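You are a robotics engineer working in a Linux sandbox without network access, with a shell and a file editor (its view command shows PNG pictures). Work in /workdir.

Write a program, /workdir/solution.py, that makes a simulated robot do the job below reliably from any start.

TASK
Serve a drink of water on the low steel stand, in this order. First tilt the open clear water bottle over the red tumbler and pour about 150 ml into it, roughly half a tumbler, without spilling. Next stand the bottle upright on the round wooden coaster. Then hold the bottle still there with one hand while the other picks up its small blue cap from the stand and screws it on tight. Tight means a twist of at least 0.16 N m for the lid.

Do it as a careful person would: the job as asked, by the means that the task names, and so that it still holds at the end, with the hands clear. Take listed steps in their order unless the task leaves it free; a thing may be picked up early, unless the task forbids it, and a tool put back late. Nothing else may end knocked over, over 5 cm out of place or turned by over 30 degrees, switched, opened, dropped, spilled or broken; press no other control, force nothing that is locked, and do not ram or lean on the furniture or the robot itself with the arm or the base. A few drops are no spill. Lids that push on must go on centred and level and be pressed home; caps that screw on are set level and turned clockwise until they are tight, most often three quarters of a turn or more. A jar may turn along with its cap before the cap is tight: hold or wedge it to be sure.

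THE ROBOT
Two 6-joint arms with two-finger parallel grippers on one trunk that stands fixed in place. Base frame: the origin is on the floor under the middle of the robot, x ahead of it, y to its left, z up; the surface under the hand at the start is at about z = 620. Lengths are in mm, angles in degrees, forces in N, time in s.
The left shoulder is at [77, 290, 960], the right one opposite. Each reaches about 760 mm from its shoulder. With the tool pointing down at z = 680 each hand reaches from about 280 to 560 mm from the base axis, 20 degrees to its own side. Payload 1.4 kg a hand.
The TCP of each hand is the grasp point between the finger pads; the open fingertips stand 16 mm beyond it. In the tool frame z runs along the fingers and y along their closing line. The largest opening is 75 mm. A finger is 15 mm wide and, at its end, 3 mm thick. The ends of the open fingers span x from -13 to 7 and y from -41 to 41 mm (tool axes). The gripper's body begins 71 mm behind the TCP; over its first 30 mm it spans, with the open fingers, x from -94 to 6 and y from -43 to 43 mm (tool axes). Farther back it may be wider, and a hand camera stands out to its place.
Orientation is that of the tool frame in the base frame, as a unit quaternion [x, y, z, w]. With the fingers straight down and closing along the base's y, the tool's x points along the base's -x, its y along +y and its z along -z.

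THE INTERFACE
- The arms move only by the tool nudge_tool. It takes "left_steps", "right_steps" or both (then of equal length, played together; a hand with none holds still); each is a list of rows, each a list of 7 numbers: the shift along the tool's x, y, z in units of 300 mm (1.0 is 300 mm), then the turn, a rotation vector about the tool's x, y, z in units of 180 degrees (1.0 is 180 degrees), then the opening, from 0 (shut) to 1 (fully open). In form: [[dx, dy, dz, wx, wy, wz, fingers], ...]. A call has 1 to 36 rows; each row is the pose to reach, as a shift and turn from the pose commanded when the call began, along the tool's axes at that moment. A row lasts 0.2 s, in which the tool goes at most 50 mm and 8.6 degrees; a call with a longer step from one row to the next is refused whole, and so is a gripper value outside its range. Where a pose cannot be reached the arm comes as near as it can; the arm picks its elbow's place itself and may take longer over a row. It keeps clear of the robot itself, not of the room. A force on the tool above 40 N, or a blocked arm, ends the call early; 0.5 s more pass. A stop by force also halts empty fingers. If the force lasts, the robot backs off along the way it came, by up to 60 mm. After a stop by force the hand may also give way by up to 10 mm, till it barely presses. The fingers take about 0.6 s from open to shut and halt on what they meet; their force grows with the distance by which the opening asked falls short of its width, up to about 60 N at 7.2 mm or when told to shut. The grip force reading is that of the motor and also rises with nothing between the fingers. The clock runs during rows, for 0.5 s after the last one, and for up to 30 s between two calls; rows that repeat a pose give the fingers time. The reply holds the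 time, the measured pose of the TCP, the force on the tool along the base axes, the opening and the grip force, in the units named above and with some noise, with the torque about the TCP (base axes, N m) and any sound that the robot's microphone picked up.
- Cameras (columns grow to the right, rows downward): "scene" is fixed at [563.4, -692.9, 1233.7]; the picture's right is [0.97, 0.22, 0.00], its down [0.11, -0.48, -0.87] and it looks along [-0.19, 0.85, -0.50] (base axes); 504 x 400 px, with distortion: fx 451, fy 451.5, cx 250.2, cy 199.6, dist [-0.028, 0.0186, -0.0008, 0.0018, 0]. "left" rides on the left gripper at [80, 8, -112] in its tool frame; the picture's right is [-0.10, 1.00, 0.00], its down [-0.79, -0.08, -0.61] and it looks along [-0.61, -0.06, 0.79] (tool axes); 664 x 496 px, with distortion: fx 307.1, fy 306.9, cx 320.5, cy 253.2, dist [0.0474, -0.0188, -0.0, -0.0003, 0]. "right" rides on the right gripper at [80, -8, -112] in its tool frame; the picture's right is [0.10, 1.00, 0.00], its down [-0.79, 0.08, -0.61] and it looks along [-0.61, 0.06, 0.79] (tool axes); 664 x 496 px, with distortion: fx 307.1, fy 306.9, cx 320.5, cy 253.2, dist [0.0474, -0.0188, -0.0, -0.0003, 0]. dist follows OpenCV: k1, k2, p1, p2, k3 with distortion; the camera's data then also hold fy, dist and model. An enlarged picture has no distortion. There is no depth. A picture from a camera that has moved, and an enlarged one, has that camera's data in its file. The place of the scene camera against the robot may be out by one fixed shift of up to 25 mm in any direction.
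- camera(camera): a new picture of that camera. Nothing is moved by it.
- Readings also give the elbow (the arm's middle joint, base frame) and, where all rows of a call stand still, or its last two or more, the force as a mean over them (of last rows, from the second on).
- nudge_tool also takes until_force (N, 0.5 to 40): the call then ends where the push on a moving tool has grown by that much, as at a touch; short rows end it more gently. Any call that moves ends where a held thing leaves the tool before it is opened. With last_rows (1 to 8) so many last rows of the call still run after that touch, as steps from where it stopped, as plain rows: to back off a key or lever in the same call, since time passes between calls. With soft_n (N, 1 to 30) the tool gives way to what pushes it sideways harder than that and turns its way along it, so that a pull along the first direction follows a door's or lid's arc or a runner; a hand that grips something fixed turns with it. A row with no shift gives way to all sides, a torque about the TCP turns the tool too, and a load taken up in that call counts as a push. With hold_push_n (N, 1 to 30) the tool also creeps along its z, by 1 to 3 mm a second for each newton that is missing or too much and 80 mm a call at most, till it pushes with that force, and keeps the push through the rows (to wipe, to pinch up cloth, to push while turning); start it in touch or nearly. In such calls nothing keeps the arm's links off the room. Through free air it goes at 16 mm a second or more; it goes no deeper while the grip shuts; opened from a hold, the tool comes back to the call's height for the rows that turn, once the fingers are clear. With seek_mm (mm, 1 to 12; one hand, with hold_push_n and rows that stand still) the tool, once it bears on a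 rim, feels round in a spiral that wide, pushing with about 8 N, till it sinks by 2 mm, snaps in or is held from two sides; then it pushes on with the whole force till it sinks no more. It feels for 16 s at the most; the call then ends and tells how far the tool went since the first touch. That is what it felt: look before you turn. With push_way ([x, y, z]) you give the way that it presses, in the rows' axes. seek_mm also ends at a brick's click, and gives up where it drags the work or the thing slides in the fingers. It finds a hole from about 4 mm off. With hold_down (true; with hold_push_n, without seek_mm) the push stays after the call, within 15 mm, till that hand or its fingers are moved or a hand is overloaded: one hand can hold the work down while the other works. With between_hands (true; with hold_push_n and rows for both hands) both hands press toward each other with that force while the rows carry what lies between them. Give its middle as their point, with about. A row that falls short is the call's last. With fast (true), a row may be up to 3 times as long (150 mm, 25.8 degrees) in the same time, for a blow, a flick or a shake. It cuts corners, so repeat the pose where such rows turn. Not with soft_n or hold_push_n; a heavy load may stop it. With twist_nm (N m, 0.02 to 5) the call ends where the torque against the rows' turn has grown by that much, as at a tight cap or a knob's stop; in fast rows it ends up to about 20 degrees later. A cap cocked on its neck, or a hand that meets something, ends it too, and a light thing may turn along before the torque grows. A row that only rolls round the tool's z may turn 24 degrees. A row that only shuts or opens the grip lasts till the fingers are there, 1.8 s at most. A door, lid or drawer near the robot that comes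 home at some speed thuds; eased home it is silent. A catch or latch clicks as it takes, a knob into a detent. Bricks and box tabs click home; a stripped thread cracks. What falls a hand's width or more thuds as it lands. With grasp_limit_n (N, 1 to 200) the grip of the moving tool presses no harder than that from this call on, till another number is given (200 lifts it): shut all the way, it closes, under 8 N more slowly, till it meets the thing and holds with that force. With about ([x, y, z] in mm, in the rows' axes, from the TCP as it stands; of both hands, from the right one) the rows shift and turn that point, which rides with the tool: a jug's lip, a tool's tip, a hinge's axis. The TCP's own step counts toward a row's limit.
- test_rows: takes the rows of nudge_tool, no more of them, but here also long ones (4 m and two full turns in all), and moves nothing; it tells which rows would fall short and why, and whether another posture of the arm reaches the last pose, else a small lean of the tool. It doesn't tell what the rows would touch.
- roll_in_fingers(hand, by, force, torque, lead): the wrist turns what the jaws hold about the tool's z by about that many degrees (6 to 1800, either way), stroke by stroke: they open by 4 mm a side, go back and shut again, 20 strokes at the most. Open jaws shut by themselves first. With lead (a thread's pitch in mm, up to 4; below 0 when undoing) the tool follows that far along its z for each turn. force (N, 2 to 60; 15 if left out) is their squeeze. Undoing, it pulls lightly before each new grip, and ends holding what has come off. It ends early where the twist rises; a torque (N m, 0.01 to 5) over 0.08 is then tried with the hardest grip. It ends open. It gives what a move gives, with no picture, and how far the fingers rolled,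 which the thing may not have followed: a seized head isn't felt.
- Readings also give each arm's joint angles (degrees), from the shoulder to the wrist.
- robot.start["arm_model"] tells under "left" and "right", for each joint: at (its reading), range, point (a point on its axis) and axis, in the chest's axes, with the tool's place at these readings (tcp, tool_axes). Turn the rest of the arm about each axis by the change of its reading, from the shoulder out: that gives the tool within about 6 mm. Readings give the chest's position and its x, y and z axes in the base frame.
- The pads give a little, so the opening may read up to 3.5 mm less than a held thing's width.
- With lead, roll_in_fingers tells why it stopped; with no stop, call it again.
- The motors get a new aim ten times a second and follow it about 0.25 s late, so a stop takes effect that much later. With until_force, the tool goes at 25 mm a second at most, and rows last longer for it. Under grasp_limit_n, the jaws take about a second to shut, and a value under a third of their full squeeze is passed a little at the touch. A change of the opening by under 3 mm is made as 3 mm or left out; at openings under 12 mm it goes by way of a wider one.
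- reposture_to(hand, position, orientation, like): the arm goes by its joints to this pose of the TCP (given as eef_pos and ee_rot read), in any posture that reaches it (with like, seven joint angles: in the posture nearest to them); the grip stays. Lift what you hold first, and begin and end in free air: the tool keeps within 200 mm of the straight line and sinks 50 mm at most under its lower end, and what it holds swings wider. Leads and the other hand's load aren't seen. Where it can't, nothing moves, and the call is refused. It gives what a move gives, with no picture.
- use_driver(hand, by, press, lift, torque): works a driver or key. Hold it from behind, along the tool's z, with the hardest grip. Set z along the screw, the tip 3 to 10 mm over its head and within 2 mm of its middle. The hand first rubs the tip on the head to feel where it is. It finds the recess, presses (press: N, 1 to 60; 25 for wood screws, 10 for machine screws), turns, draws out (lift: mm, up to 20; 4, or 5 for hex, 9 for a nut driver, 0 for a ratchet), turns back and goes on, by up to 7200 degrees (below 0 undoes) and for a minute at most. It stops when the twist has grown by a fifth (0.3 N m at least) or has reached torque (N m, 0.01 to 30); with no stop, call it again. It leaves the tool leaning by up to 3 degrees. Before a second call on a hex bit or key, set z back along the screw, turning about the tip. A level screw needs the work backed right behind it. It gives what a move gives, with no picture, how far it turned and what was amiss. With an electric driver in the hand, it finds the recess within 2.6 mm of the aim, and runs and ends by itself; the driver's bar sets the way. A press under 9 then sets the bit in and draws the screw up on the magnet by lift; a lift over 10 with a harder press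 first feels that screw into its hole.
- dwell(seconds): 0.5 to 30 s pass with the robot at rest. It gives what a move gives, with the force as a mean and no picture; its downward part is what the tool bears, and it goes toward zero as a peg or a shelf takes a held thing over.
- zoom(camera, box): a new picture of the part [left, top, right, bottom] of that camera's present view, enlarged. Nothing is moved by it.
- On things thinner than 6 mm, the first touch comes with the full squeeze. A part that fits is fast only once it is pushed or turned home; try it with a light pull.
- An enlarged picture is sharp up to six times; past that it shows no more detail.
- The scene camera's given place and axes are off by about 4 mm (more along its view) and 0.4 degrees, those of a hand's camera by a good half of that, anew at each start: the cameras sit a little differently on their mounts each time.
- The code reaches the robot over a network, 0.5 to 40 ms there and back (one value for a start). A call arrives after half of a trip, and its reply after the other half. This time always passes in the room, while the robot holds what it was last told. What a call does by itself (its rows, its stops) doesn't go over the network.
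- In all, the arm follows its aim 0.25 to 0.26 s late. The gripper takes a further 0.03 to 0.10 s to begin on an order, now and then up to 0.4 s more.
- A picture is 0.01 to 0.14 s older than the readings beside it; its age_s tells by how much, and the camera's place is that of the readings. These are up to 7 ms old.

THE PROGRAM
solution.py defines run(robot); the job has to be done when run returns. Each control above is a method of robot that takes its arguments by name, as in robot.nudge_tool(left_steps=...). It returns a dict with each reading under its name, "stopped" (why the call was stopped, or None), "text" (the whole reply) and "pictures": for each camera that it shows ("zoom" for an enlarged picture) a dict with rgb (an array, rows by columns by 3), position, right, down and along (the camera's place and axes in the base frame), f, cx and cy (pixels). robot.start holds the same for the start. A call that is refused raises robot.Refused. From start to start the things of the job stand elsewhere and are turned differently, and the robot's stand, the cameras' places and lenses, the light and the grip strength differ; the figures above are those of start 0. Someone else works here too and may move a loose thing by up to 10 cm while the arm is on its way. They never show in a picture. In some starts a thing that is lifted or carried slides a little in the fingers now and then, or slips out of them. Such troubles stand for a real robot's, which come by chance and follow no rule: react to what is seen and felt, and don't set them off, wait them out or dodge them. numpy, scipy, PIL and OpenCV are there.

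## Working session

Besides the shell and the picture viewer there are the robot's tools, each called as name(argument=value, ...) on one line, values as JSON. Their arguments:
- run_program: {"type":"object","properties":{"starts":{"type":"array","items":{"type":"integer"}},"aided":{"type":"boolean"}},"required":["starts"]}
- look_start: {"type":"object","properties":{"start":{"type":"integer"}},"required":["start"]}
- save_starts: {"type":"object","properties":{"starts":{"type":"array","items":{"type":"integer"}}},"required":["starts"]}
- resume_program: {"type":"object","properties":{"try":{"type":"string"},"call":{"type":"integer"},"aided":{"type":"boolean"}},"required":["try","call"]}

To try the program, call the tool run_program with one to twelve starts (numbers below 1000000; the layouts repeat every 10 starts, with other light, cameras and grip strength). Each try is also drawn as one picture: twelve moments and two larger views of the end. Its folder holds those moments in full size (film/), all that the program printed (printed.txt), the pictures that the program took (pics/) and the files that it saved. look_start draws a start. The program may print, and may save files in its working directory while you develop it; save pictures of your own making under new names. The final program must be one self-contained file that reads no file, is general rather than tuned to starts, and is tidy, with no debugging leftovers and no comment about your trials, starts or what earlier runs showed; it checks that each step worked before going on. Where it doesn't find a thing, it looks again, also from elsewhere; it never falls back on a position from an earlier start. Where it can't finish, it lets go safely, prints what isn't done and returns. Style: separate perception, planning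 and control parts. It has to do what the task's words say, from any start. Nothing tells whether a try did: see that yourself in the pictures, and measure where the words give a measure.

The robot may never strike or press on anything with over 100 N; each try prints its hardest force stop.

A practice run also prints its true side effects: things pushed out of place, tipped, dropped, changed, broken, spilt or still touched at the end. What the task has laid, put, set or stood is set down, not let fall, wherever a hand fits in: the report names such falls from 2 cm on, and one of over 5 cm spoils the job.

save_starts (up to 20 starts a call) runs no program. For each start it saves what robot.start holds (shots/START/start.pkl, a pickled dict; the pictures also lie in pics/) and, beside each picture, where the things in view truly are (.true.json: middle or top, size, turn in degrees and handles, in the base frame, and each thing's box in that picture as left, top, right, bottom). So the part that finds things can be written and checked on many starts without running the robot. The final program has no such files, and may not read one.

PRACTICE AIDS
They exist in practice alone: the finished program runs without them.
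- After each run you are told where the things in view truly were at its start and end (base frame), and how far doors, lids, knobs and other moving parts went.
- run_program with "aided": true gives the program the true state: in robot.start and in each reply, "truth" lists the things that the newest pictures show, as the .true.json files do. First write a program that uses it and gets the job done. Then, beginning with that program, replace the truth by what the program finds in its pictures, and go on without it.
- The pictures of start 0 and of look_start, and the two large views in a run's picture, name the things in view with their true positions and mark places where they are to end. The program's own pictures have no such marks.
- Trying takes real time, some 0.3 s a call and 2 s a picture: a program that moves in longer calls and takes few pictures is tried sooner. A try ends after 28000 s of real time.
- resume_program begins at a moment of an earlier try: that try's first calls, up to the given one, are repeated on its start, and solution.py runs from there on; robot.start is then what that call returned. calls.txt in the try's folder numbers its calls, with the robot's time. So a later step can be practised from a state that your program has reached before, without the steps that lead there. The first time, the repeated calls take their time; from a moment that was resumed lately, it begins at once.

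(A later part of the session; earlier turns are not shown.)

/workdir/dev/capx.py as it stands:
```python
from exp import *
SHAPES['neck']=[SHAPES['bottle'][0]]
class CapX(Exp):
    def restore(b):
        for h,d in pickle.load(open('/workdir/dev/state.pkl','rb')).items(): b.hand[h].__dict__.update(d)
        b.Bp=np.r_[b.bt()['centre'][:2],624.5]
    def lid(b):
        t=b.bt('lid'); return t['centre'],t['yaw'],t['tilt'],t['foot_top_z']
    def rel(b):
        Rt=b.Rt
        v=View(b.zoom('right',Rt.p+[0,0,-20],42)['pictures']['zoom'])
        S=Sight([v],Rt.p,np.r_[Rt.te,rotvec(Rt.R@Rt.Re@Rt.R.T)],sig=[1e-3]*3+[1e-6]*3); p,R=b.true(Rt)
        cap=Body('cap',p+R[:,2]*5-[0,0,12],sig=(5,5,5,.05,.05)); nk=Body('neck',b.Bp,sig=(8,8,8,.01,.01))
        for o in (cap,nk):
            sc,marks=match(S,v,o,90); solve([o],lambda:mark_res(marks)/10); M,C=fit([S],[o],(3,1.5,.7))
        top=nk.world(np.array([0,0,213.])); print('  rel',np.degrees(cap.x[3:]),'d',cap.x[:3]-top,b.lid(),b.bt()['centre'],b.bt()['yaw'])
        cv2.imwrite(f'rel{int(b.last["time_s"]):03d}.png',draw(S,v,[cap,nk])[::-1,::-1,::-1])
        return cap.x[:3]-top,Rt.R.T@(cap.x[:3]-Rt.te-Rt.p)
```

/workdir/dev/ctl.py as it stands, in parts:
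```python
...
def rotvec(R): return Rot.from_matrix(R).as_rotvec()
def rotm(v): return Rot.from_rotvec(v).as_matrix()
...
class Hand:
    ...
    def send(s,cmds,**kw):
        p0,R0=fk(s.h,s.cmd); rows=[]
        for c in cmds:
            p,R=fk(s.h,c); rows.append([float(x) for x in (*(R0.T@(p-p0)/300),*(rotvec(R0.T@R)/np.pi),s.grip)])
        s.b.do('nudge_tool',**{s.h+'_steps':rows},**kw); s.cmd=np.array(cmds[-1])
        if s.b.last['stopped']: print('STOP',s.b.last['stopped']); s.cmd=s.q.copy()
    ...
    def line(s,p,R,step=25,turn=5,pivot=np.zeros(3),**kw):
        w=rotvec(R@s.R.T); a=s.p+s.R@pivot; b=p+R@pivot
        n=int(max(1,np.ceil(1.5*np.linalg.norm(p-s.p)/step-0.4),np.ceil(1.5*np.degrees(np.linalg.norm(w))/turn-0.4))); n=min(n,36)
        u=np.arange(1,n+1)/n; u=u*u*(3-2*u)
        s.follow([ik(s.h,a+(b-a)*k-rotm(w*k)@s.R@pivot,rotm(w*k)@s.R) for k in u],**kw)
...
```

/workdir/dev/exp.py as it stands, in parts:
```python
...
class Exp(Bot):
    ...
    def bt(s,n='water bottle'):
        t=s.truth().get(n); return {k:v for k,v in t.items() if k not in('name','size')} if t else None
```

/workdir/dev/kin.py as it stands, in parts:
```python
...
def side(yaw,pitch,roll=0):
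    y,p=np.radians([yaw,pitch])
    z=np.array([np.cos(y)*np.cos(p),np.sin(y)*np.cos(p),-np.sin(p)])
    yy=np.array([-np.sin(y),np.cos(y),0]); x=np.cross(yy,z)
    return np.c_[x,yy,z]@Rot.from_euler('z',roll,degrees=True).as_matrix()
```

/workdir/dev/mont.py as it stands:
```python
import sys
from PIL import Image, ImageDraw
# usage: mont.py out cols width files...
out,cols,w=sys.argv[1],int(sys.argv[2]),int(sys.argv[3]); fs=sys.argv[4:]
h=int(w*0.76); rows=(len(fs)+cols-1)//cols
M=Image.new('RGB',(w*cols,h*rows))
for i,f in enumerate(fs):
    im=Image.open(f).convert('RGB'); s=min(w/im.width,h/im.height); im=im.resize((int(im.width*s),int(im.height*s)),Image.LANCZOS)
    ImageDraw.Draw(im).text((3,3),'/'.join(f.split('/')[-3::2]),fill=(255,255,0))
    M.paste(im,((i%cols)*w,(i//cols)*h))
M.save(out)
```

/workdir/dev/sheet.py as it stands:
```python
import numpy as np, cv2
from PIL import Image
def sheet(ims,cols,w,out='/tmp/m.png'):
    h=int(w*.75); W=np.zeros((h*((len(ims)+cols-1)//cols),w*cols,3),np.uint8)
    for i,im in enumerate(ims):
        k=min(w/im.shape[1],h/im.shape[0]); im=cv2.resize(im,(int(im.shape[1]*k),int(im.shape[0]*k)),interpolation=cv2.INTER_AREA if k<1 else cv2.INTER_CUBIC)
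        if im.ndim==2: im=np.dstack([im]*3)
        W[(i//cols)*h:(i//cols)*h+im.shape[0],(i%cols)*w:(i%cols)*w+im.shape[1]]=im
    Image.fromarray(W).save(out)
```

View /tmp/m.png

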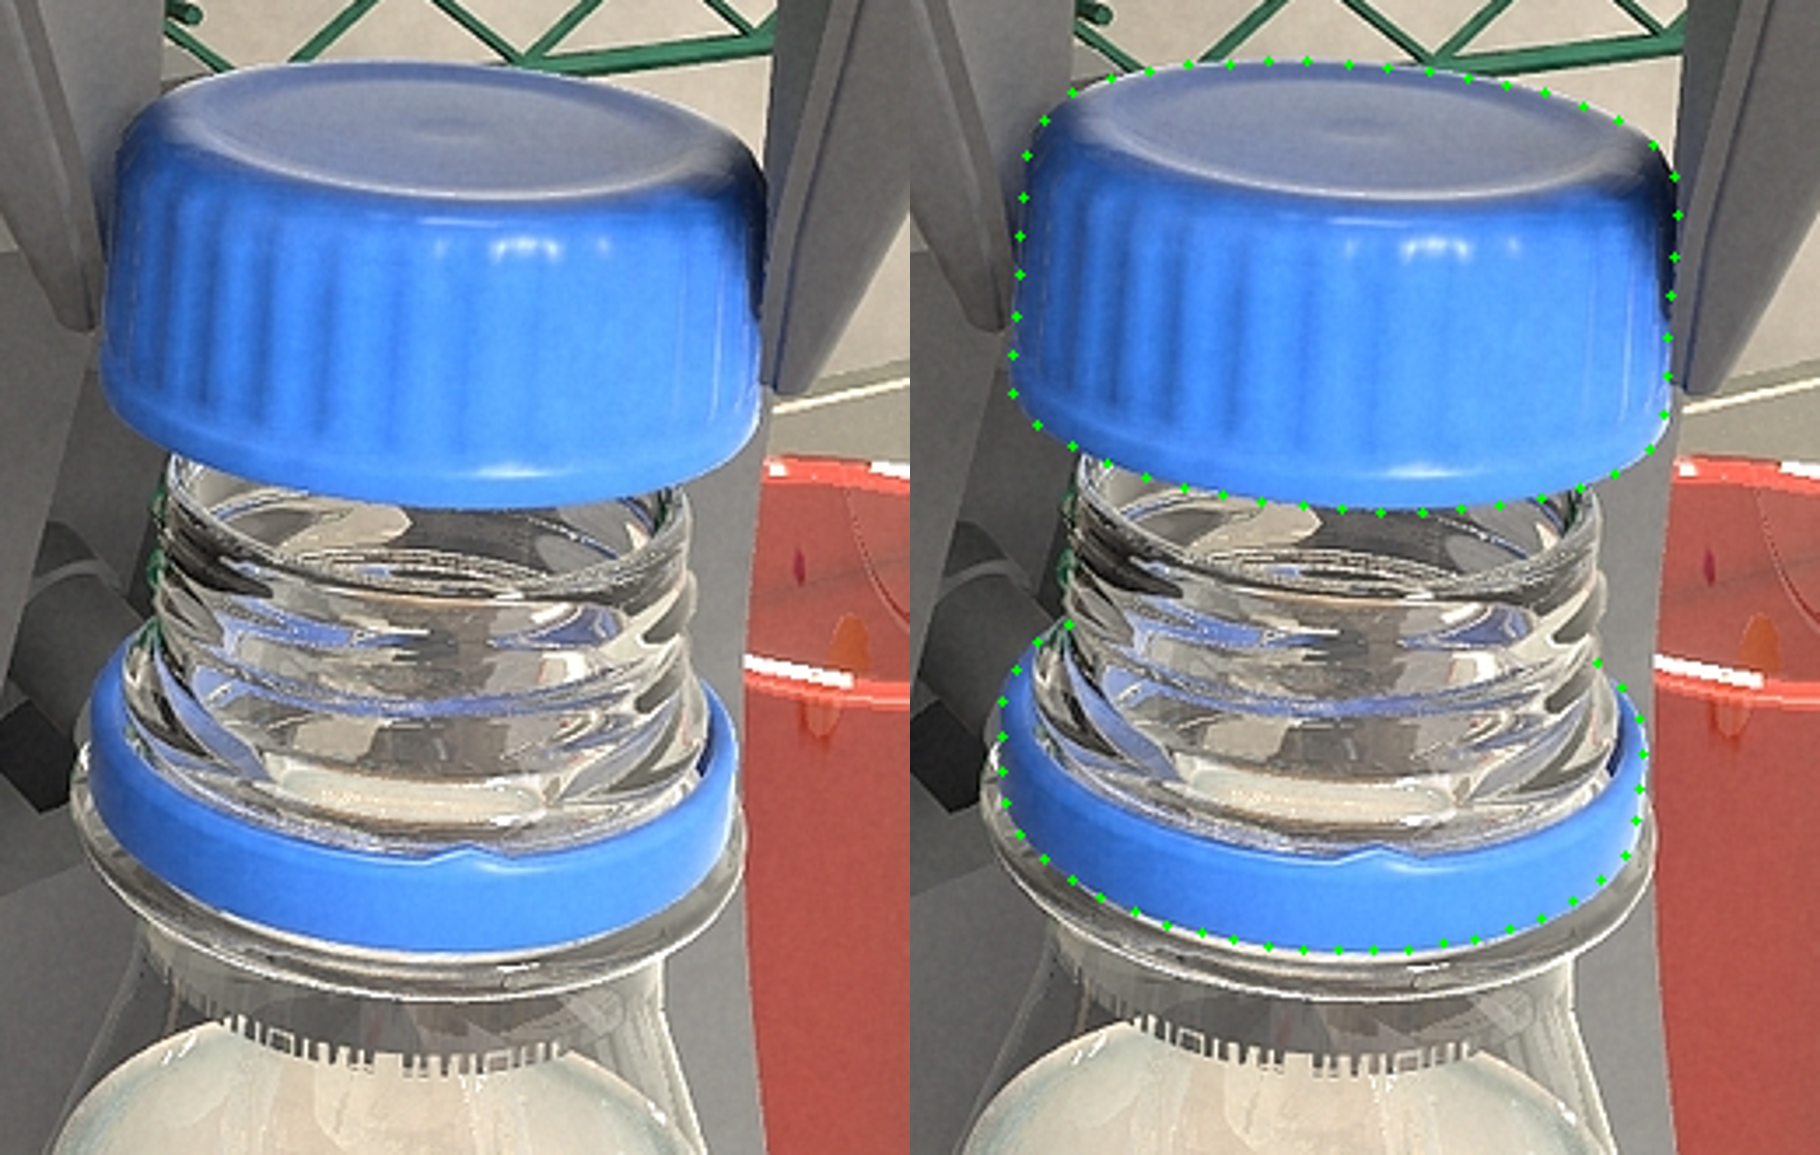

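```bash
cd /workdir; cat >> dev/capx.py <<'E'
SHAPES['cap']=[('hull','blue',[(15.75,0.3),(15.5,11.2),(14.5,12.8)],0.08)]
SHAPES['neck']=[('ring','blue',[(15.2,196.2),(15.3,199.9)],0.05)]
E
cat > solution.py <<'E'
import sys; sys.path.insert(0,'/workdir/dev')
from capx import *
def run(robot):
    b=CapX(robot); L,Rt=b.L,b.Rt; b.restore()
    R=Rt.R.copy()
    d,piv=b.rel(); p0=Rt.p-d; Rt.com=piv
    def yawed(a,z):
        Rn=rz(np.radians(a))@R; return p0+R@piv-Rn@piv+[0,0,z],Rn
    for a in (0,15,0,-15,-30,-45,-20,0):
        Rt.line(*yawed(a,8),pivot=piv); b.rel()
    for h in (3,2):
        d,piv=b.rel(); Rt.go(Rt.p-d+[0,0,h],R,tol=.7)
    d,piv=b.rel(); p0=Rt.p-d; Rt.com=piv
    for h in (1,0,-1,-3,-5):
        Rt.line(p0+[0,0,max(h,(Rt.p-p0)[2]-2)],R,learn=False); print(h,Rt.p-p0,Rt.F,Rt.cmd-Rt.q,b.lid())
    for f in (1,2,3,4):
        Rt.load=-f; Rt.line(p0+[0,0,(Rt.p-p0)[2]-.5],R,learn=False); print(f,Rt.p-p0,Rt.F,Rt.cmd-Rt.q,b.lid())
    b.rel()
    for a in (-5,-10,-15,-20,-30,-40,-50):
        Rt.line(*yawed(a,(Rt.p-p0)[2]-.5),pivot=piv,learn=False); print(a,Rt.p+Rt.R@piv-p0-R@piv,Rt.T.tolist(),Rt.cmd-Rt.q,b.lid())
    b.rel()
E
```

```text
(no output)
```

resume_program(try="016_start10", call=49, aided=true)

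```text
start 10: the program ran to its end; ended at 79 s after 42 calls; force stops 0; side effects: water bottle is still touched; water bottle/cap is still touched; picture: runs/018_start10/film.png
truly, at the start (base frame, mm): water bottle middle [407.0, 92.0, 726.0], turned -17.0 degrees; tumbler middle [622.0, 100.0, 678.0], turned -149.0 degrees; coaster middle [440.0, -56.0, 622.0], turned -19.0 degrees; lid middle [500.0, -220.0, 626.0], turned 0.0 degrees
truly, at the end (base frame, mm): water bottle middle [442.0, -55.0, 732.0], turned -27.0 degrees; tumbler middle [622.0, 100.0, 678.0], turned -149.0 degrees; coaster middle [440.0, -56.0, 622.0], turned -19.0 degrees; lid middle [442.0, -56.0, 838.0], turned -10.0 degrees
[847.0, 860.0]) [442.0, -55.0, 731.0] -27.0
 right errs [1.1, 0.5] bias [-0.1 -0.  -0.2  0.  -0.2 -0.1] t 63.8
  rel [-0.3  0.5] d [-0.8 -0.8  4.2] ([441.0, -56.0, 850.0], 40.0, 1, [843.0, 857.0]) [442.0, -55.0, 731.0] -27.0
 right errs [0.9, 0.6] bias [-0.1 -0.  -0.3  0.  -0.2 -0. ] t 65.3
  rel [-0.3  0.5] d [-1.2 -1.6  2.5] ([442.0, -55.0, 847.0], 39.0, 1, [841.0, 854.0]) [442.0, -55.0, 731.0] -27.0
1 [-1.1  0.1  0.9] [-3.8 -0.9  0.8] [ 0.   0.7 -0.6 -0.4 -0.   0.3] ([443.0, -55.0, 846.0], 39.0, 1, [839.0, 853.0])
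0 [-0.4 -0.8  0.1] [-1.9 -1.2  1.4] [-0.3  0.6 -0.4 -0.4 -0.1  0.2] ([443.0, -55.0, 845.0], 39.0, 1, [838.0, 852.0])
-1 [-0.3  0.1  0.3] [-0.8 -0.5  1.4] [-0.   0.7  0.1 -0.5 -0.   0.2] ([443.0, -54.0, 845.0], 40.0, 1, [839.0, 852.0])
-3 [-0.3  0.1 -0.6] [0.3 1.2 1.9] [ 0.1  0.7  0.1 -0.5  0.2  0.1] ([443.0, -54.0, 845.0], 40.0, 1, [838.0, 851.0])
-5 [-1.1  1.3 -1. ] [-3.4 -1.7  3.2] [-0.   0.8  0.1 -0.5  0.2  0. ] ([443.0, -54.0, 844.0], 39.0, 1, [838.0, 851.0])
1 [-0.1 -0.4 -1. ] [-0.5  1.2  3.3] [-0.2  1.   0.1  0.4  0.3 -0.2] ([443.0, -54.0, 844.0], 40.0, 1, [838.0, 851.0])
2 [-1.2  0.7 -1.3] [-4.9 -1.8  2.1] [0.  1.2 0.1 0.7 0.5 0.1] ([443.0, -54.0, 844.0], 40.0, 1, [837.0, 851.0])
3 [-0.4 -0.5 -1.4] [1.2 0.7 3.1] [-0.2  1.4  0.9  1.3  0.5  0.1] ([443.0, -54.0, 844.0], 39.0, 1, [837.0, 851.0])
4 [-0.7 -0.2 -1.6] [-1.2  0.   5. ] [-0.   1.7  0.9  2.2  0.6  0. ] ([443.0, -54.0, 844.0], 39.0, 1, [838.0, 851.0])
  rel [-0.3  0.8] d [ 1.6  1.5 -2.1] ([443.0, -54.0, 844.0], 39.0, 1, [838.0, 851.0]) [442.0, -55.0, 731.0] -27.0
-5 [-0.8  0.6 -1.2] [-0.04, 0.09, 0.09] [0.3 0.7 0.9 2.3 1.3 0.6] ([444.0, -55.0, 844.0], 35.0, 1, [838.0, 851.0])
-10 [-1.2  0.4 -1.2] [0.02, 0.1, 0.07] [0.2 0.7 1.1 2.  0.9 0.3] ([444.0, -55.0, 844.0], 30.0, 1, [837.0, 851.0])
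-15 [-3.9 -0.5 -4. ] [0.08, -0.04, 0.05] [0.3 0.6 0.8 2.  1.2 0.4] ([441.0, -56.0, 841.0], 25.0, 2, [834.0, 849.0])
-20 [-3.4 -0.4 -7.4] [-0.01, -0.22, 0.05] [0.1 1.7 0.5 2.4 0.7 0.7] ([442.0, -56.0, 838.0], 20.0, 0, [831.0, 845.0])
-30 [-2.6 -0.1 -7.6] [-0.06, -0.12, 0.1] [0.1 2.  0.5 2.1 0.4 0.9] ([442.0, -56.0, 838.0], 10.0, 0, [831.0, 845.0])
-40 [-1.9 -0.3 -7.1] [-0.1, 0.0, 0.13] [ 0.1  2.1  0.3  2.1 -0.1  0.8] ([442.0, -56.0, 838.0], 0.0, 0, [831.0, 844.0])
-50 [-1.9  0.5 -7. ] [-0.02, -0.13, 0.14] [-0.   1.9  0.5  1.9 -0.5  0.8] ([442.0, -56.0, 838.0], -10.0, 0, [831.0, 844.0])
  rel [-0.4 -0.6] d [ 3.5 -0.  -9.9] ([442.0, -56.0, 838.0], -10.0, 0, [831.0, 844.0]) [442.0, -55.0, 732.0] -27.0
```

```bash
cd /workdir; D=$(ls -d runs/* | tail -1); head -18 $D/printed.txt | cut -c1-200; python3 dev/mont.py /tmp/m.png 3 600 $(ls $D/rel*.png | tail -3)
```

```text
  rel [-0.2  0.5] d [-4.  -1.6 11.9] ([438.0, -57.0, 858.0], 39.0, 1, [851.0, 865.0]) [442.0, -55.0, 732.0] -27.0
  rel [-0.4  0.7] d [-1.   0.1  8.3] ([442.0, -54.0, 854.0], 39.0, 1, [847.0, 861.0]) [442.0, -55.0, 732.0] -27.0
  rel [-0.1  0. ] d [ 0.2  3.7 10. ] ([442.0, -51.0, 856.0], 54.0, 1, [849.0, 863.0]) [442.0, -55.0, 732.0] -27.0
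  rel [-0.3  0.2] d [0.2 1.1 8.7] ([442.0, -55.0, 855.0], 39.0, 1, [848.0, 862.0]) [442.0, -55.0, 732.0] -27.0
  rel [0.1 0.8] d [ 0.4 -0.1  7.2] ([442.0, -56.0, 854.0], 24.0, 1, [847.0, 861.0]) [442.0, -55.0, 732.0] -27.0
  rel [-0.1  0.8] d [1.8 0.8 6. ] ([442.0, -55.0, 854.0], 10.0, 1, [847.0, 861.0]) [442.0, -55.0, 732.0] -27.0
  rel [0.2 0.9] d [ 0.6 -2.6  5.2] ([440.0, -58.0, 853.0], -6.0, 2, [846.0, 860.0]) [442.0, -55.0, 732.0] -27.0
  rel [-0.2  1.1] d [0.9 2.4 5.9] ([441.0, -55.0, 854.0], 19.0, 1, [847.0, 861.0]) [442.0, -55.0, 731.0] -27.0
  rel [-0.4  0.8] d [-1.8  2.5  6.7] ([440.0, -54.0, 854.0], 39.0, 1, [847.0, 860.0]) [442.0, -55.0, 731.0] -27.0
  rel [-0.4  0.8] d [-1.9  2.4  6.8] ([440.0, -54.0, 854.0], 39.0, 1, [847.0, 860.0]) [442.0, -55.0, 731.0] -27.0
 right errs [1.1, 0.5] bias [-0.1 -0.  -0.2  0.  -0.2 -0.1] t 63.8
  rel [-0.3  0.5] d [-0.8 -0.8  4.2] ([441.0, -56.0, 850.0], 40.0, 1, [843.0, 857.0]) [442.0, -55.0, 731.0] -27.0
 right errs [0.9, 0.6] bias [-0.1 -0.  -0.3  0.  -0.2 -0. ] t 65.3
  rel [-0.3  0.5] d [-1.2 -1.6  2.5] ([442.0, -55.0, 847.0], 39.0, 1, [841.0, 854.0]) [442.0, -55.0, 731.0] -27.0
1 [-1.1  0.1  0.9] [-3.8 -0.9  0.8] [ 0.   0.7 -0.6 -0.4 -0.   0.3] ([443.0, -55.0, 846.0], 39.0, 1, [839.0, 853.0])
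0 [-0.4 -0.8  0.1] [-1.9 -1.2  1.4] [-0.3  0.6 -0.4 -0.4 -0.1  0.2] ([443.0, -55.0, 845.0], 39.0, 1, [838.0, 852.0])
-1 [-0.3  0.1  0.3] [-0.8 -0.5  1.4] [-0.   0.7  0.1 -0.5 -0.   0.2] ([443.0, -54.0, 845.0], 40.0, 1, [839.0, 852.0])
-3 [-0.3  0.1 -0.6] [0.3 1.2 1.9] [ 0.1  0.7  0.1 -0.5  0.2  0.1] ([443.0, -54.0, 845.0], 40.0, 1, [838.0, 851.0])
```

View /tmp/m.png

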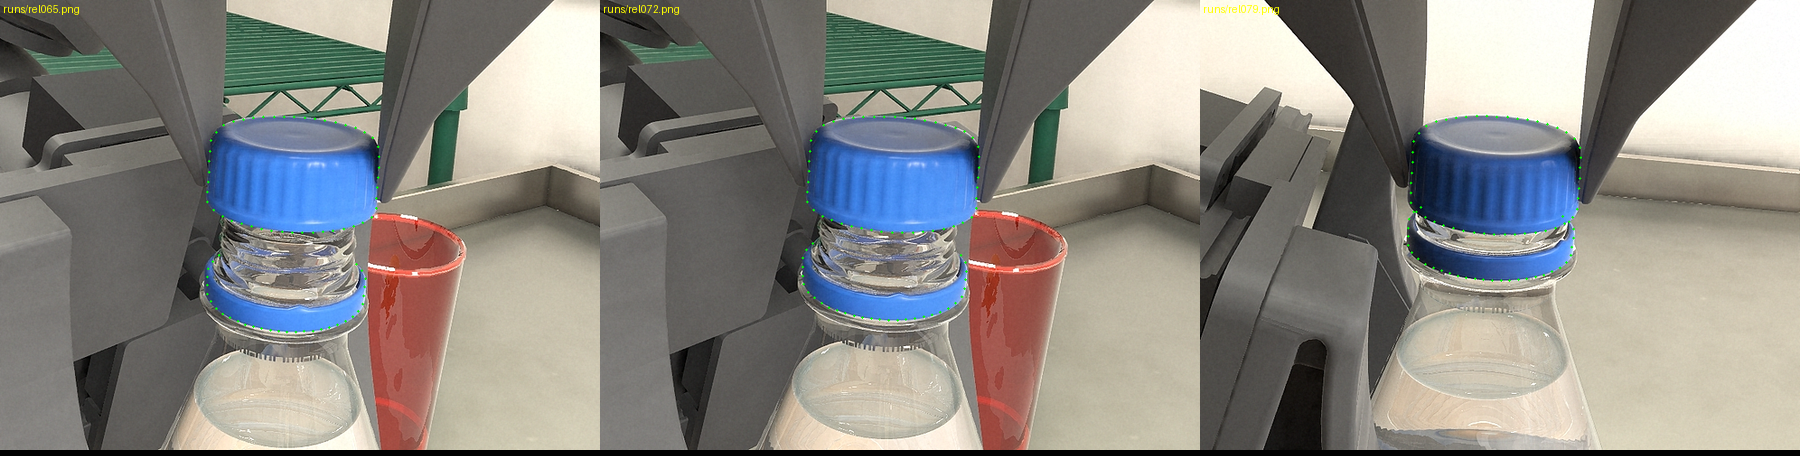

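```bash
cd /workdir; cat > solution.py <<'E'
import sys; sys.path.insert(0,'/workdir/dev')
from capx import *
def run(robot):
    b=CapX(robot); L,Rt=b.L,b.Rt; b.restore()
    R=Rt.R.copy()
    for h in (8,3,2):
        d,piv=b.rel(); Rt.go(Rt.p-d+[0,0,h],R,tol=.7)
    d,piv=b.rel(); p0=Rt.p-d; Rt.com=piv
    Rt.line(p0+[0,0,-1],R,learn=False); Rt.load=-3
    f=side(50,0)[:,2]
    for k in (0,-1,1,-2,2,-3,3,-4,4):
        Rt.line(p0+[0,0,(Rt.p-p0)[2]-.5]+f*k,R,learn=False); print(k,Rt.p-p0,b.lid())
        if (Rt.p-p0)[2]<-4: break
    Rt.line(Rt.p,R,learn=False); Rt.line(Rt.p,R,learn=False); b.rel(); p0=Rt.p.copy()
    def yawed(a,z):
        Rn=rz(np.radians(a))@R; return p0+R@piv-Rn@piv+[0,0,z],Rn
    for s in range(12):
        Rt.load=-2; out=[]
        for a in (-10,-20,-30,-40,-50):
            Rt.line(*yawed(a,(Rt.p-p0)[2]),pivot=piv,learn=False); out.append((float(Rt.T[2]),round(float(np.degrees(rotvec(fk('right',Rt.cmd)[1]@Rt.R.T))[2]),1),b.lid()[1]))
            if 'sound' in b.last['text']: print(b.last['text'][-200:])
        print(s,out,b.lid(),b.bt()['yaw'],Rt.p+Rt.R@piv-p0-R@piv)
        z=(Rt.p-p0)[2]; Rt.load=0; Rt.line(Rt.p,Rt.R,learn=False); Rt.grip=.56; Rt.send([Rt.cmd]*3)
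        Rt.line(*yawed(0,z),pivot=piv); Rt.line(*yawed(0,z),pivot=piv); Rt.grip=0; Rt.send([Rt.cmd]*4)
        robot.camera(camera='right')
E
```

```text
(no output)
```

resume_program(try="016_start10", call=49, aided=true)

```text
start 10: the program ran to its end; ended at 253 s after 160 calls; force stops 0; side effects: water bottle/cap on the floor; water bottle is still touched; picture: runs/019_start10/film.png
truly, at the start (base frame, mm): water bottle middle [407.0, 92.0, 726.0], turned -17.0 degrees; tumbler middle [622.0, 100.0, 678.0], turned -149.0 degrees; coaster middle [440.0, -56.0, 622.0], turned -19.0 degrees; lid middle [500.0, -220.0, 626.0], turned 0.0 degrees
truly, at the end (base frame, mm): water bottle middle [444.0, -49.0, 733.0], turned -33.0 degrees; tumbler middle [622.0, 100.0, 678.0], turned -149.0 degrees; coaster middle [446.0, -68.0, 622.0], turned -24.0 degrees
 851.0])
4 [ 1.1  2.2 -2.4] ([445.0, -54.0, 844.0], 39.0, 1, [838.0, 851.0])
  rel [-0.2  0.7] d [ 2.6  0.7 -1.3] ([445.0, -54.0, 844.0], 39.0, 1, [838.0, 851.0]) [442.0, -55.0, 731.0] -27.0
0 [(0.05, -0.4, 30.0), (0.07, -0.1, 19.0), (0.08, -0.3, 10.0), (0.08, -0.2, 0.0), (0.07, -0.1, -10.0)] ([444.0, -56.0, 844.0], -10.0, 2, [837.0, 851.0]) -27.0 [-0.4  0.4  1.3]
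1 [(0.63, -3.1, -1.0), (0.89, -4.7, -5.0), (0.5, -3.5, -6.0), (0.88, -4.5, -6.0), (0.77, -3.7, -6.0)] ([438.0, -52.0, 841.0], -6.0, 2, [834.0, 849.0]) -35.0 [-0.4  3.5  1.6]
2 [(0.65, -3.7, -6.0), (0.99, -5.2, -6.0), (0.77, -3.8, -7.0), (0.94, -4.7, -7.0), (0.81, -3.8, -7.0)] ([437.0, -53.0, 842.0], -7.0, 2, [834.0, 849.0]) -35.0 [-0.9  2.7  1.8]
3 [(0.85, -3.8, -6.0), (0.94, -5.2, -7.0), (0.79, -3.9, -7.0), (0.51, -2.5, -7.0), (0.33, -1.1, -7.0)] ([436.0, -55.0, 842.0], -7.0, 2, [835.0, 849.0]) -36.0 [4.5 1.6 2.3]
4 [(0.73, -4.1, -6.0), (0.83, -4.5, -7.0), (0.68, -3.9, -7.0), (0.3, -1.1, -7.0), (0.06, 0.9, -7.0)] ([438.0, -57.0, 842.0], -7.0, 1, [835.0, 849.0]) -35.0 [ 9.6 -0.3  6. ]
STOP stopped in row 1 (right hand): the held thing left the tool; the commanded pose is now the measured one
STOP stopped in row 4 (right hand): the held thing left the tool; the commanded pose is now the measured one
5 [(0.59, -3.2, -8.0), (0.25, -1.5, -8.0), (-0.04, 0.0, -8.0), (0.09, -0.1, -8.0), (0.05, -0.1, -8.0)] ([435.0, -58.0, 842.0], -8.0, 1, [835.0, 849.0]) -36.0 [ 2.4  2.4 12.2]
6 [(0.05, -0.8, -8.0), (0.08, -0.7, -8.0), (0.05, -0.5, -8.0), (0.07, -0.4, -8.0), (0.11, -0.3, -8.0)] ([436.0, -58.0, 842.0], -8.0, 0, [835.0, 849.0]) -36.0 [-0.9  3.  12.2]
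7 [(0.06, -0.8, -8.0), (0.05, -0.6, -8.0), (0.12, -0.4, -8.0), (0.07, -0.2, -8.0), (0.1, -0.4, -8.0)] ([437.0, -58.0, 842.0], -8.0, 0, [836.0, 849.0]) -36.0 [-0.9  2.6 12.2]
8 [(0.1, -0.4, -8.0), (0.08, -0.6, -8.0), (0.07, -0.4, -8.0), (0.03, -0.3, -8.0), (0.05, -0.2, -8.0)] ([437.0, -58.0, 842.0], -8.0, 0, [836.0, 849.0]) -36.0 [ 0.4  3.1 12.3]
9 [(0.06, -0.4, -8.0), (0.03, -0.4, -8.0), (0.1, -0.4, -8.0), (0.1, -0.5, -8.0), (0.09, -0.4, -8.0)] ([437.0, -58.0, 842.0], -8.0, 0, [836.0, 849.0]) -36.0 [-0.5  2.4 12.3]
10 [(0.07, -0.3, -8.0), (0.06, -0.4, -8.0), (0.0, -0.5, -8.0), (0.07, -0.5, -8.0), (0.1, -0.2, -8.0)] ([437.0, -58.0, 842.0], -8.0, 0, [836.0, 849.0]) -36.0 [-0.6  2.6 12.3]
11 [(0.05, -0.7, -8.0), (0.08, -0.8, -8.0), (0.06, -0.7, -8.0), (0.09, -0.6, -8.0), (0.09, -0.5, -8.0)] ([437.0, -58.0, 842.0], -8.0, 0, [836.0, 849.0]) -36.0 [-0.4  3.6 12.4]
```

```bash
cd /workdir; D=$(ls -d runs/* | tail -1); head -16 $D/printed.txt | cut -c1-200
```

```text
  rel [-0.1  0.5] d [-4.2 -1.7 12.1] ([438.0, -57.0, 858.0], 39.0, 1, [851.0, 865.0]) [442.0, -55.0, 732.0] -27.0
 right errs [1.3, 2.8, 1.5, 1.4] bias [ 0.1 -0.2 -0.4  0.3 -0.1 -0. ] t 52.5
  rel [0.  0.3] d [-1.7  1.3  7.6] ([440.0, -54.0, 854.0], 39.0, 1, [847.0, 861.0]) [442.0, -55.0, 732.0] -27.0
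 right errs [1.4, 0.9, 0.5] bias [ 0.1 -0.1 -0.2  0.1  0.1 -0.1] t 54.7
  rel [-0.2  1. ] d [-1.1 -1.5  4. ] ([441.0, -56.0, 850.0], 39.0, 1, [843.0, 856.0]) [442.0, -55.0, 732.0] -27.0
 right errs [2.3, 1.5, 2.4, 2.4] bias [ 0.   0.1 -0.3 -0.1  0.1  0.1] t 57.7
  rel [-0.   1.3] d [-1.  -1.5  0.1] ([442.0, -56.0, 846.0], 40.0, 1, [839.0, 853.0]) [442.0, -55.0, 731.0] -27.0
0 [-0.6 -1.4 -1.4] ([443.0, -56.0, 845.0], 39.0, 1, [838.0, 852.0])
-1 [-0.9 -1.2 -1.7] ([443.0, -56.0, 845.0], 39.0, 1, [838.0, 851.0])
1 [-1.2  0.2 -2.1] ([443.0, -56.0, 845.0], 39.0, 1, [838.0, 851.0])
-2 [-0.9 -0.6 -1.8] ([443.0, -56.0, 845.0], 40.0, 1, [838.0, 851.0])
2 [-1.2  0.3 -2.3] ([443.0, -56.0, 845.0], 39.0, 1, [838.0, 851.0])
-3 [ 0.2 -1.7 -1.7] ([443.0, -56.0, 845.0], 39.0, 1, [838.0, 851.0])
3 [-0.1  1.3 -2.1] ([444.0, -55.0, 844.0], 39.0, 1, [837.0, 851.0])
-4 [-0.2 -1.1 -1.9] ([443.0, -56.0, 844.0], 39.0, 0, [838.0, 851.0])
4 [ 1.1  2.2 -2.4] ([445.0, -54.0, 844.0], 39.0, 1, [838.0, 851.0])
```

```bash
cd /workdir; D=$(ls -d runs/* | tail -1); python3 - <<'E'
import sys,glob; sys.path.insert(0,'dev')
from sheet import sheet
from PIL import Image
import numpy as np
fs=sorted(glob.glob('runs/019_start10/pics/*_right.png'))[-12:-6]
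sheet([np.array(Image.open(f).convert('RGB'))[::-1,::-1][150:450,140:540] for f in fs],3,600)
E
```

```text
(no output)
```

View /tmp/m.png

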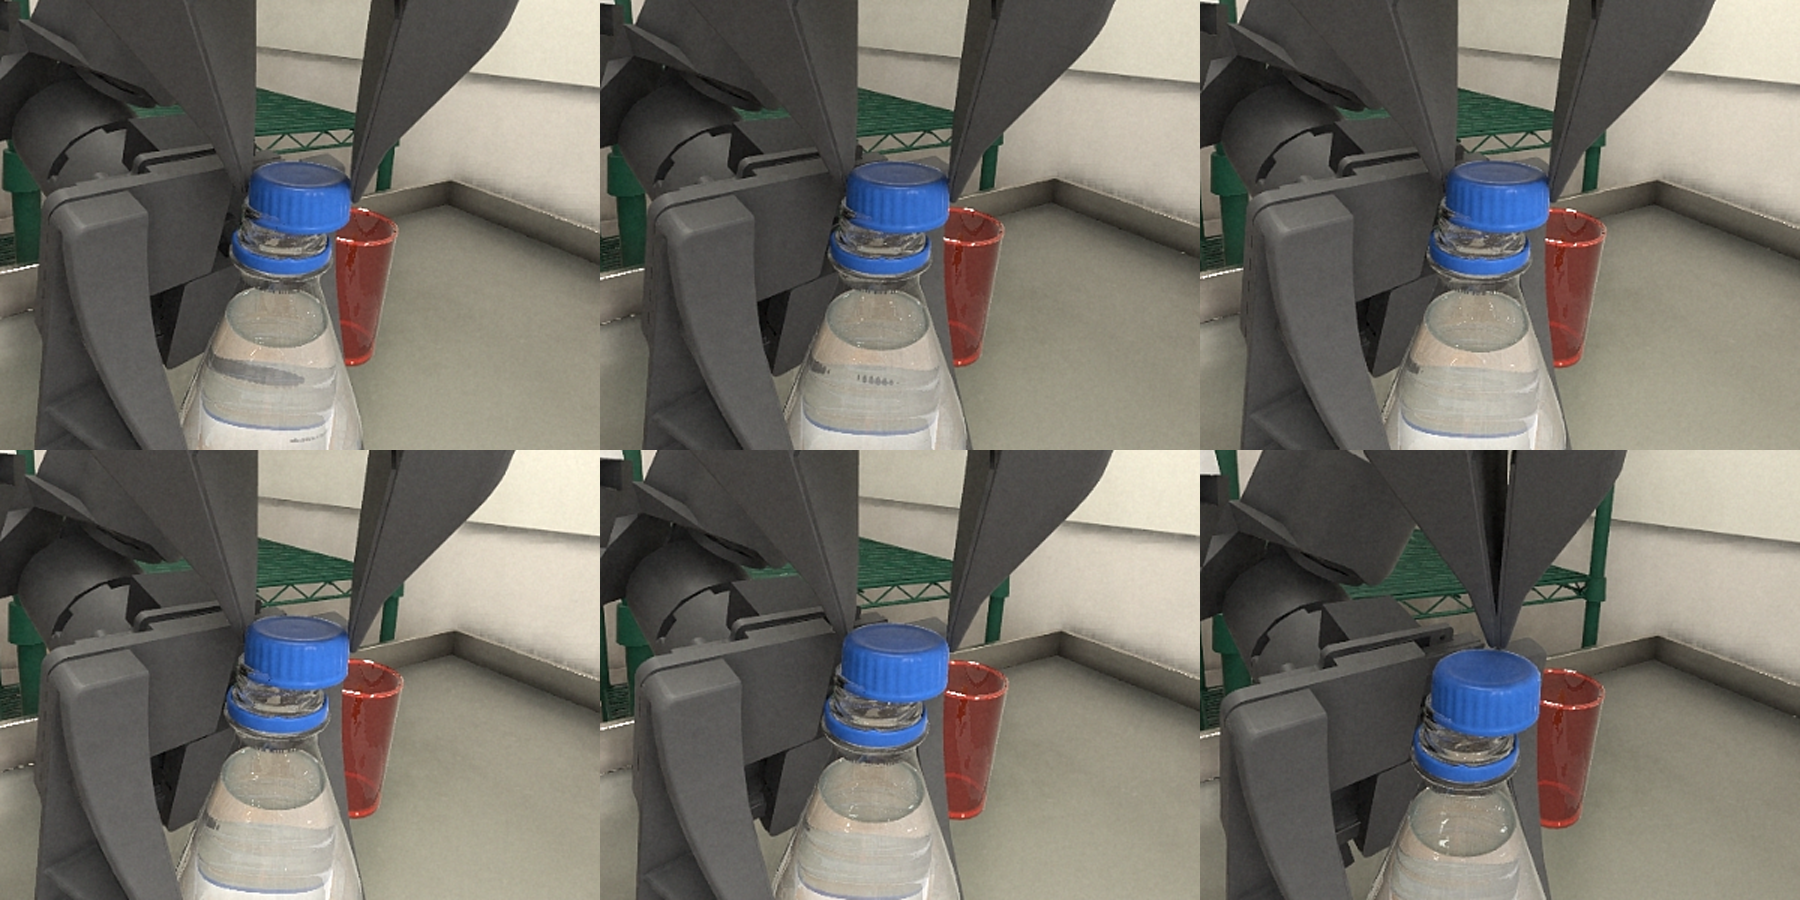

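```bash
cd /workdir; cat > solution.py <<'E'
import sys; sys.path.insert(0,'/workdir/dev')
from capx import *
def run(robot):
    b=CapX(robot); L,Rt=b.L,b.Rt; b.restore()
    R=Rt.R.copy()
    for h in (8,4):
        d,piv=b.rel(); Rt.go(Rt.p-d+[0,0,h],R,tol=.7)
    d,piv=b.rel(); p0=Rt.p-d; Rt.com=piv
    Rt.go(p0+[1.5,1,2],R); b.rel()
    way=fk('right',Rt.cmd)[1].T@[0,0,-1.]
    r=b.do('nudge_tool',right_steps=[[0,0,0,0,0,0,0]]*10,hold_push_n=4,seek_mm=4,push_way=way.tolist())
    print(r['text']); print(b.lid(),b.bt()); b.rel()
E
```

```text
(no output)
```

resume_program(try="016_start10", call=49, aided=true)

```text
start 10: the program ran to its end; ended at 76 s after 17 calls; force stops 0; side effects: water bottle is still touched; water bottle/cap is still touched; picture: runs/020_start10/film.png
truly, at the start (base frame, mm): water bottle middle [407.0, 92.0, 726.0], turned -17.0 degrees; tumbler middle [622.0, 100.0, 678.0], turned -149.0 degrees; coaster middle [440.0, -56.0, 622.0], turned -19.0 degrees; lid middle [500.0, -220.0, 626.0], turned 0.0 degrees
truly, at the end (base frame, mm): water bottle middle [442.0, -55.0, 731.0], turned -27.0 degrees; tumbler middle [622.0, 100.0, 678.0], turned -149.0 degrees; coaster middle [440.0, -57.0, 622.0], turned -19.0 degrees; lid middle [452.0, -48.0, 847.0], turned 40.0 degrees
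  rel [-0.1  0.5] d [-4.2 -1.7 12.1] ([438.0, -57.0, 858.0], 39.0, 1, [851.0, 865.0]) [442.0, -55.0, 732.0] -27.0
 right errs [1.1, 2.6, 0.8, 0.8] bias [-0.1 -0.2  0.  -0.3 -0.  -0. ] t 52.5
  rel [-0.1  0.6] d [-0.8  0.6  7. ] ([441.0, -55.0, 853.0], 39.0, 1, [847.0, 860.0]) [442.0, -55.0, 732.0] -27.0
 right errs [2.6, 1.7, 0.9, 0.9] bias [-0.  -0.   0.  -0.2 -0.1 -0. ] t 55.5
  rel [0.1 0.7] d [-1.2  0.4  4.5] ([441.0, -55.0, 850.0], 39.0, 1, [843.0, 857.0]) [442.0, -55.0, 732.0] -27.0
 right errs [2.2, 1.6, 1.5] bias [ 0.   0.  -0.4  0.2 -0.1 -0.1] t 57.8
  rel [0.1 0.8] d [1.8 2.3 1. ] ([444.0, -53.0, 847.0], 39.0, 1, [841.0, 854.0]) [442.0, -55.0, 732.0] -27.0
time_s: 76.2
left_eef_pos: [442.1, -66.4, 738.9]
left_ee_rot: [0.512, 0.614, -0.372, 0.472]
left_ft_force: [-0.4, 0.7, 0.1]
left_mean force: [-0.06, 0.37, 0.04]
left_torque: [-0.04, -0.03, 0.03]
left_grip_width: 59.7
left_gripper_force: 59.0
left_joint angles: [32.4, 60.8, 0.0, 110.5, -58.7, 46.5, -17.5]
left_elbow: [270.9, 166.1, 1089.1]
right_eef_pos: [449.2, -51.9, 851.6]
right_ee_rot: [-0.385, 0.82, 0.155, 0.394]
right_ft_force: [1.9, -0.1, 6.3]
right_mean force: [1.09, 0.74, 6.31]
right_torque: [-0.01, -0.04, 0.05]
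right_grip_width: 30.7
right_gripper_force: 29.2
right_joint angles: [29.2, 21.7, 0.0, 122.7, -13.3, 76.7, -15.1]
right_elbow: [162.9, -243.2, 1204.8]
right joints allow a turn about the tool's z of: [140.0, -100.0]
the right tool went since the first touch: [-0.2, -0.5, 1.0]
chest position: [-0.1, 0.0, 959.9]
chest axes: [[1.0, 0.0, 0.0001], [0.0, 1.0, 0.0], [-0.0001, 0.0, 1.0]]
head pan, tilt: [-17.0, 68.8]
([452.0, -48.0, 847.0], 40.0, 11, [837.0, 856.0]) {'centre': [442.0, -55.0, 731.0], 'yaw': -27.0, 'tilt': 0, 'foot_top_z': [625.0, 838.0]}
  rel [ 5.8 -7.9] d [11.   7.6  0.4] ([452.0, -48.0, 847.0], 40.0, 11, [837.0, 856.0]) [442.0, -55.0, 731.0] -27.0
```

```bash
cd /workdir; cat > solution.py <<'E'
import sys; sys.path.insert(0,'/workdir/dev')
from capx import *
def run(robot):
    b=CapX(robot); L,Rt=b.L,b.Rt; b.restore()
    R=Rt.R.copy(); F=side(50,0); f,s=F[:,2],F[:,1]
    for h in (8,):
        d,piv=b.rel(); Rt.go(Rt.p-d+[0,0,h],R,tol=1)
    d,piv=b.rel(); c0=Rt.p-d+Rt.R@piv; Rt.com=piv
    def pose(c,t):
        Rn=rotm(-s*np.radians(t))@R; return c-Rn@piv,Rn
    def at(): return F[:,[2,1]].T@(Rt.p+Rt.R@piv-c0),(Rt.p+Rt.R@piv-c0)[2]
    for ef,es in ((0,0),(-1.5,1.5),(1.5,-1.5),(0,2.5)):
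        e=f*ef+s*es; Rt.load=0
        Rt.line(*pose(c0+e-f*3.5+[0,0,5],6),pivot=piv); Rt.line(*pose(c0+e-f*3.5+[0,0,4],6),pivot=piv); print('trial',ef,es,at())
        Rt.line(*pose(c0+e-f*3.5+[0,0,-1],6),pivot=piv,learn=False); print('  down',at(),b.lid()); Rt.load=-2
        for k in (-3.5,-1,2,5,8):
            Rt.line(*pose(c0+e+f*k+[0,0,at()[1]-1],6),pivot=piv,learn=False); print('  ',k,at(),b.lid())
            if at()[1]<-3: break
        for t in (3,0,0):
            c=Rt.p+Rt.R@piv; Rt.line(*pose(c-[0,0,1],t),pivot=piv,learn=False); print('  level',t,at(),b.lid())
        Rt.load=0; c=Rt.p+Rt.R@piv; Rt.line(*pose(c+[0,0,15],0),pivot=piv,learn=False,step=5); print('  up',at(),b.lid(),Rt.F,b.bt()['centre'])
E
```

```text
(no output)
```

resume_program(try="016_start10", call=49, aided=true)

```text
start 10: the program ran to its end; ended at 80 s after 38 calls; force stops 0; side effects: water bottle is still touched; water bottle/cap is still touched; picture: runs/021_start10/film.png
truly, at the start (base frame, mm): water bottle middle [407.0, 92.0, 726.0], turned -17.0 degrees; tumbler middle [622.0, 100.0, 678.0], turned -149.0 degrees; coaster middle [440.0, -56.0, 622.0], turned -19.0 degrees; lid middle [500.0, -220.0, 626.0], turned 0.0 degrees
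truly, at the end (base frame, mm): water bottle middle [442.0, -55.0, 731.0], turned -26.0 degrees; tumbler middle [622.0, 100.0, 678.0], turned -149.0 degrees; coaster middle [440.0, -57.0, 622.0], turned -19.0 degrees; lid middle [432.0, -60.0, 856.0], turned 39.0 degrees
9598))
  down (array([-4.8,  1.8]), np.float64(1.926128179946545)) ([436.0, -58.0, 849.0], 40.0, 5, [841.0, 858.0])
   -3.5 (array([-8.2,  4.8]), np.float64(-2.7985175996353746)) ([433.0, -60.0, 844.0], 40.0, 4, [836.0, 853.0])
   -1 (array([-7.5,  3.9]), np.float64(-3.0977616457369095)) ([434.0, -60.0, 844.0], 40.0, 5, [836.0, 853.0])
  level 3 (array([-10. ,   5.2]), np.float64(-2.9152831139522277)) ([432.0, -61.0, 844.0], 40.0, 2, [837.0, 852.0])
  level 0 (array([-10. ,   5.5]), np.float64(-2.5281353304073946)) ([432.0, -61.0, 845.0], 39.0, 0, [838.0, 851.0])
  level 0 (array([-10.4,   5.6]), np.float64(-2.4309551199467023)) ([432.0, -61.0, 845.0], 39.0, 0, [838.0, 851.0])
  up (array([-11.2,   5.9]), np.float64(11.86811254296697)) ([431.0, -61.0, 858.0], 39.0, 1, [851.0, 864.0]) [ 0.4  0.  -2.5] [442.0, -55.0, 731.0]
trial 1.5 -1.5 (array([-1.7, -0.8]), np.float64(2.6362212832676732))
  down (array([-1.9, -2.8]), np.float64(-0.4719172374649361)) ([441.0, -58.0, 847.0], 39.0, 5, [839.0, 855.0])
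   -3.5 (array([-4.4, -0.6]), np.float64(-3.312310977390325)) ([439.0, -60.0, 844.0], 39.0, 5, [836.0, 852.0])
  level 3 (array([-4.5,  0.2]), np.float64(-3.3383256240616674)) ([439.0, -60.0, 844.0], 40.0, 3, [837.0, 852.0])
  level 0 (array([-3.9,  0.1]), np.float64(-2.7959707456732303)) ([440.0, -59.0, 845.0], 40.0, 0, [838.0, 851.0])
  level 0 (array([-3.6,  0.1]), np.float64(-2.4642518166408536)) ([440.0, -59.0, 845.0], 39.0, 0, [838.0, 851.0])
  up (array([-4.4,  0.6]), np.float64(10.065558825422272)) ([439.0, -60.0, 856.0], 39.0, 1, [849.0, 863.0]) [ 0.5 -0.3 -3.1] [442.0, -55.0, 731.0]
trial 0 2.5 (array([-2.8,  2.6]), np.float64(4.6263078952691785))
  down (array([-4.1,  3.6]), np.float64(-0.019920360921560132)) ([436.0, -58.0, 847.0], 39.0, 5, [839.0, 855.0])
   -3.5 (array([-6.5,  2.7]), np.float64(-2.9666739637219735)) ([435.0, -59.0, 844.0], 39.0, 5, [836.0, 852.0])
   -1 (array([-5.5,  4. ]), np.float64(-3.113981650209894)) ([435.0, -58.0, 844.0], 39.0, 5, [836.0, 852.0])
  level 3 (array([-7.1,  4.4]), np.float64(-2.749073904143188)) ([434.0, -59.0, 844.0], 39.0, 2, [837.0, 852.0])
  level 0 (array([-7.2,  4.3]), np.float64(-2.463698451556411)) ([435.0, -59.0, 845.0], 39.0, 0, [838.0, 851.0])
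  level 0 (array([-7.2,  4.5]), np.float64(-2.320310693444185)) ([435.0, -59.0, 845.0], 39.0, 0, [838.0, 851.0])
  up (array([-9.6,  5.5]), np.float64(10.418098133095668)) ([432.0, -60.0, 856.0], 39.0, 1, [849.0, 863.0]) [-0.3 -1.4 -1.9] [442.0, -55.0, 731.0]
```

```bash
cd /workdir; D=$(ls -d runs/* | tail -1); cat $D/printed.txt | sed 's/array//g; s/np.float64//g; s/\(\.[0-9]\)[0-9]*/\1/g' | cut -c1-200
```

```text
  rel [-0.1  0.5] d [-4.5 -2.  12.4] ([438.0, -57.0, 858.0], 39.0, 1, [851.0, 865.0]) [442.0, -55.0, 732.0] -27.0
 right errs [0.7] bias [-0.  -0.1 -0.1 -0.4  0.  -0. ] t 50.3
  rel [-0.3  0.7] d [-0.1  1.2  7.3] ([442.0, -54.0, 854.0], 39.0, 1, [847.0, 861.0]) [442.0, -55.0, 732.0] -27.0
trial 0 0 (([-3.3,  0.5]), (4.6))
  down (([-3.3, -0.5]), (0.6)) ([438.0, -58.0, 848.0], 40.0, 5, [840.0, 856.0])
   -3.5 (([-5.3,  1.2]), (-2.8)) ([437.0, -59.0, 844.0], 39.0, 4, [836.0, 852.0])
   -1 (([-4. ,  1.7]), (-3.1)) ([438.0, -59.0, 844.0], 39.0, 5, [836.0, 852.0])
  level 3 (([-4.9,  2.3]), (-3.0)) ([437.0, -59.0, 844.0], 39.0, 2, [837.0, 851.0])
  level 0 (([-4.4,  2.3]), (-2.5)) ([438.0, -59.0, 845.0], 39.0, 0, [838.0, 851.0])
  level 0 (([-4.5,  2.3]), (-2.4)) ([438.0, -58.0, 845.0], 39.0, 0, [838.0, 851.0])
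  up (([-3. ,  2.6]), (13.1)) ([438.0, -57.0, 859.0], 39.0, 1, [852.0, 866.0]) [-0.8  0.5 -1.5] [442.0, -55.0, 731.0]
trial -1.5 1.5 (([-5. ,  1.3]), (4.1))
  down (([-4.8,  1.8]), (1.9)) ([436.0, -58.0, 849.0], 40.0, 5, [841.0, 858.0])
   -3.5 (([-8.2,  4.8]), (-2.7)) ([433.0, -60.0, 844.0], 40.0, 4, [836.0, 853.0])
   -1 (([-7.5,  3.9]), (-3.0)) ([434.0, -60.0, 844.0], 40.0, 5, [836.0, 853.0])
  level 3 (([-10. ,   5.2]), (-2.9)) ([432.0, -61.0, 844.0], 40.0, 2, [837.0, 852.0])
  level 0 (([-10. ,   5.5]), (-2.5)) ([432.0, -61.0, 845.0], 39.0, 0, [838.0, 851.0])
  level 0 (([-10.4,   5.6]), (-2.4)) ([432.0, -61.0, 845.0], 39.0, 0, [838.0, 851.0])
  up (([-11.2,   5.9]), (11.8)) ([431.0, -61.0, 858.0], 39.0, 1, [851.0, 864.0]) [ 0.4  0.  -2.5] [442.0, -55.0, 731.0]
trial 1.5 -1.5 (([-1.7, -0.8]), (2.6))
  down (([-1.9, -2.8]), (-0.4)) ([441.0, -58.0, 847.0], 39.0, 5, [839.0, 855.0])
   -3.5 (([-4.4, -0.6]), (-3.3)) ([439.0, -60.0, 844.0], 39.0, 5, [836.0, 852.0])
  level 3 (([-4.5,  0.2]), (-3.3)) ([439.0, -60.0, 844.0], 40.0, 3, [837.0, 852.0])
  level 0 (([-3.9,  0.1]), (-2.7)) ([440.0, -59.0, 845.0], 40.0, 0, [838.0, 851.0])
  level 0 (([-3.6,  0.1]), (-2.4)) ([440.0, -59.0, 845.0], 39.0, 0, [838.0, 851.0])
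  up (([-4.4,  0.6]), (10.0)) ([439.0, -60.0, 856.0], 39.0, 1, [849.0, 863.0]) [ 0.5 -0.3 -3.1] [442.0, -55.0, 731.0]
trial 0 2.5 (([-2.8,  2.6]), (4.6))
  down (([-4.1,  3.6]), (-0.0)) ([436.0, -58.0, 847.0], 39.0, 5, [839.0, 855.0])
   -3.5 (([-6.5,  2.7]), (-2.9)) ([435.0, -59.0, 844.0], 39.0, 5, [836.0, 852.0])
   -1 (([-5.5,  4. ]), (-3.1)) ([435.0, -58.0, 844.0], 39.0, 5, [836.0, 852.0])
  level 3 (([-7.1,  4.4]), (-2.7)) ([434.0, -59.0, 844.0], 39.0, 2, [837.0, 852.0])
  level 0 (([-7.2,  4.3]), (-2.4)) ([435.0, -59.0, 845.0], 39.0, 0, [838.0, 851.0])
  level 0 (([-7.2,  4.5]), (-2.3)) ([435.0, -59.0, 845.0], 39.0, 0, [838.0, 851.0])
  up (([-9.6,  5.5]), (10.4)) ([432.0, -60.0, 856.0], 39.0, 1, [849.0, 863.0]) [-0.3 -1.4 -1.9] [442.0, -55.0, 731.0]
```

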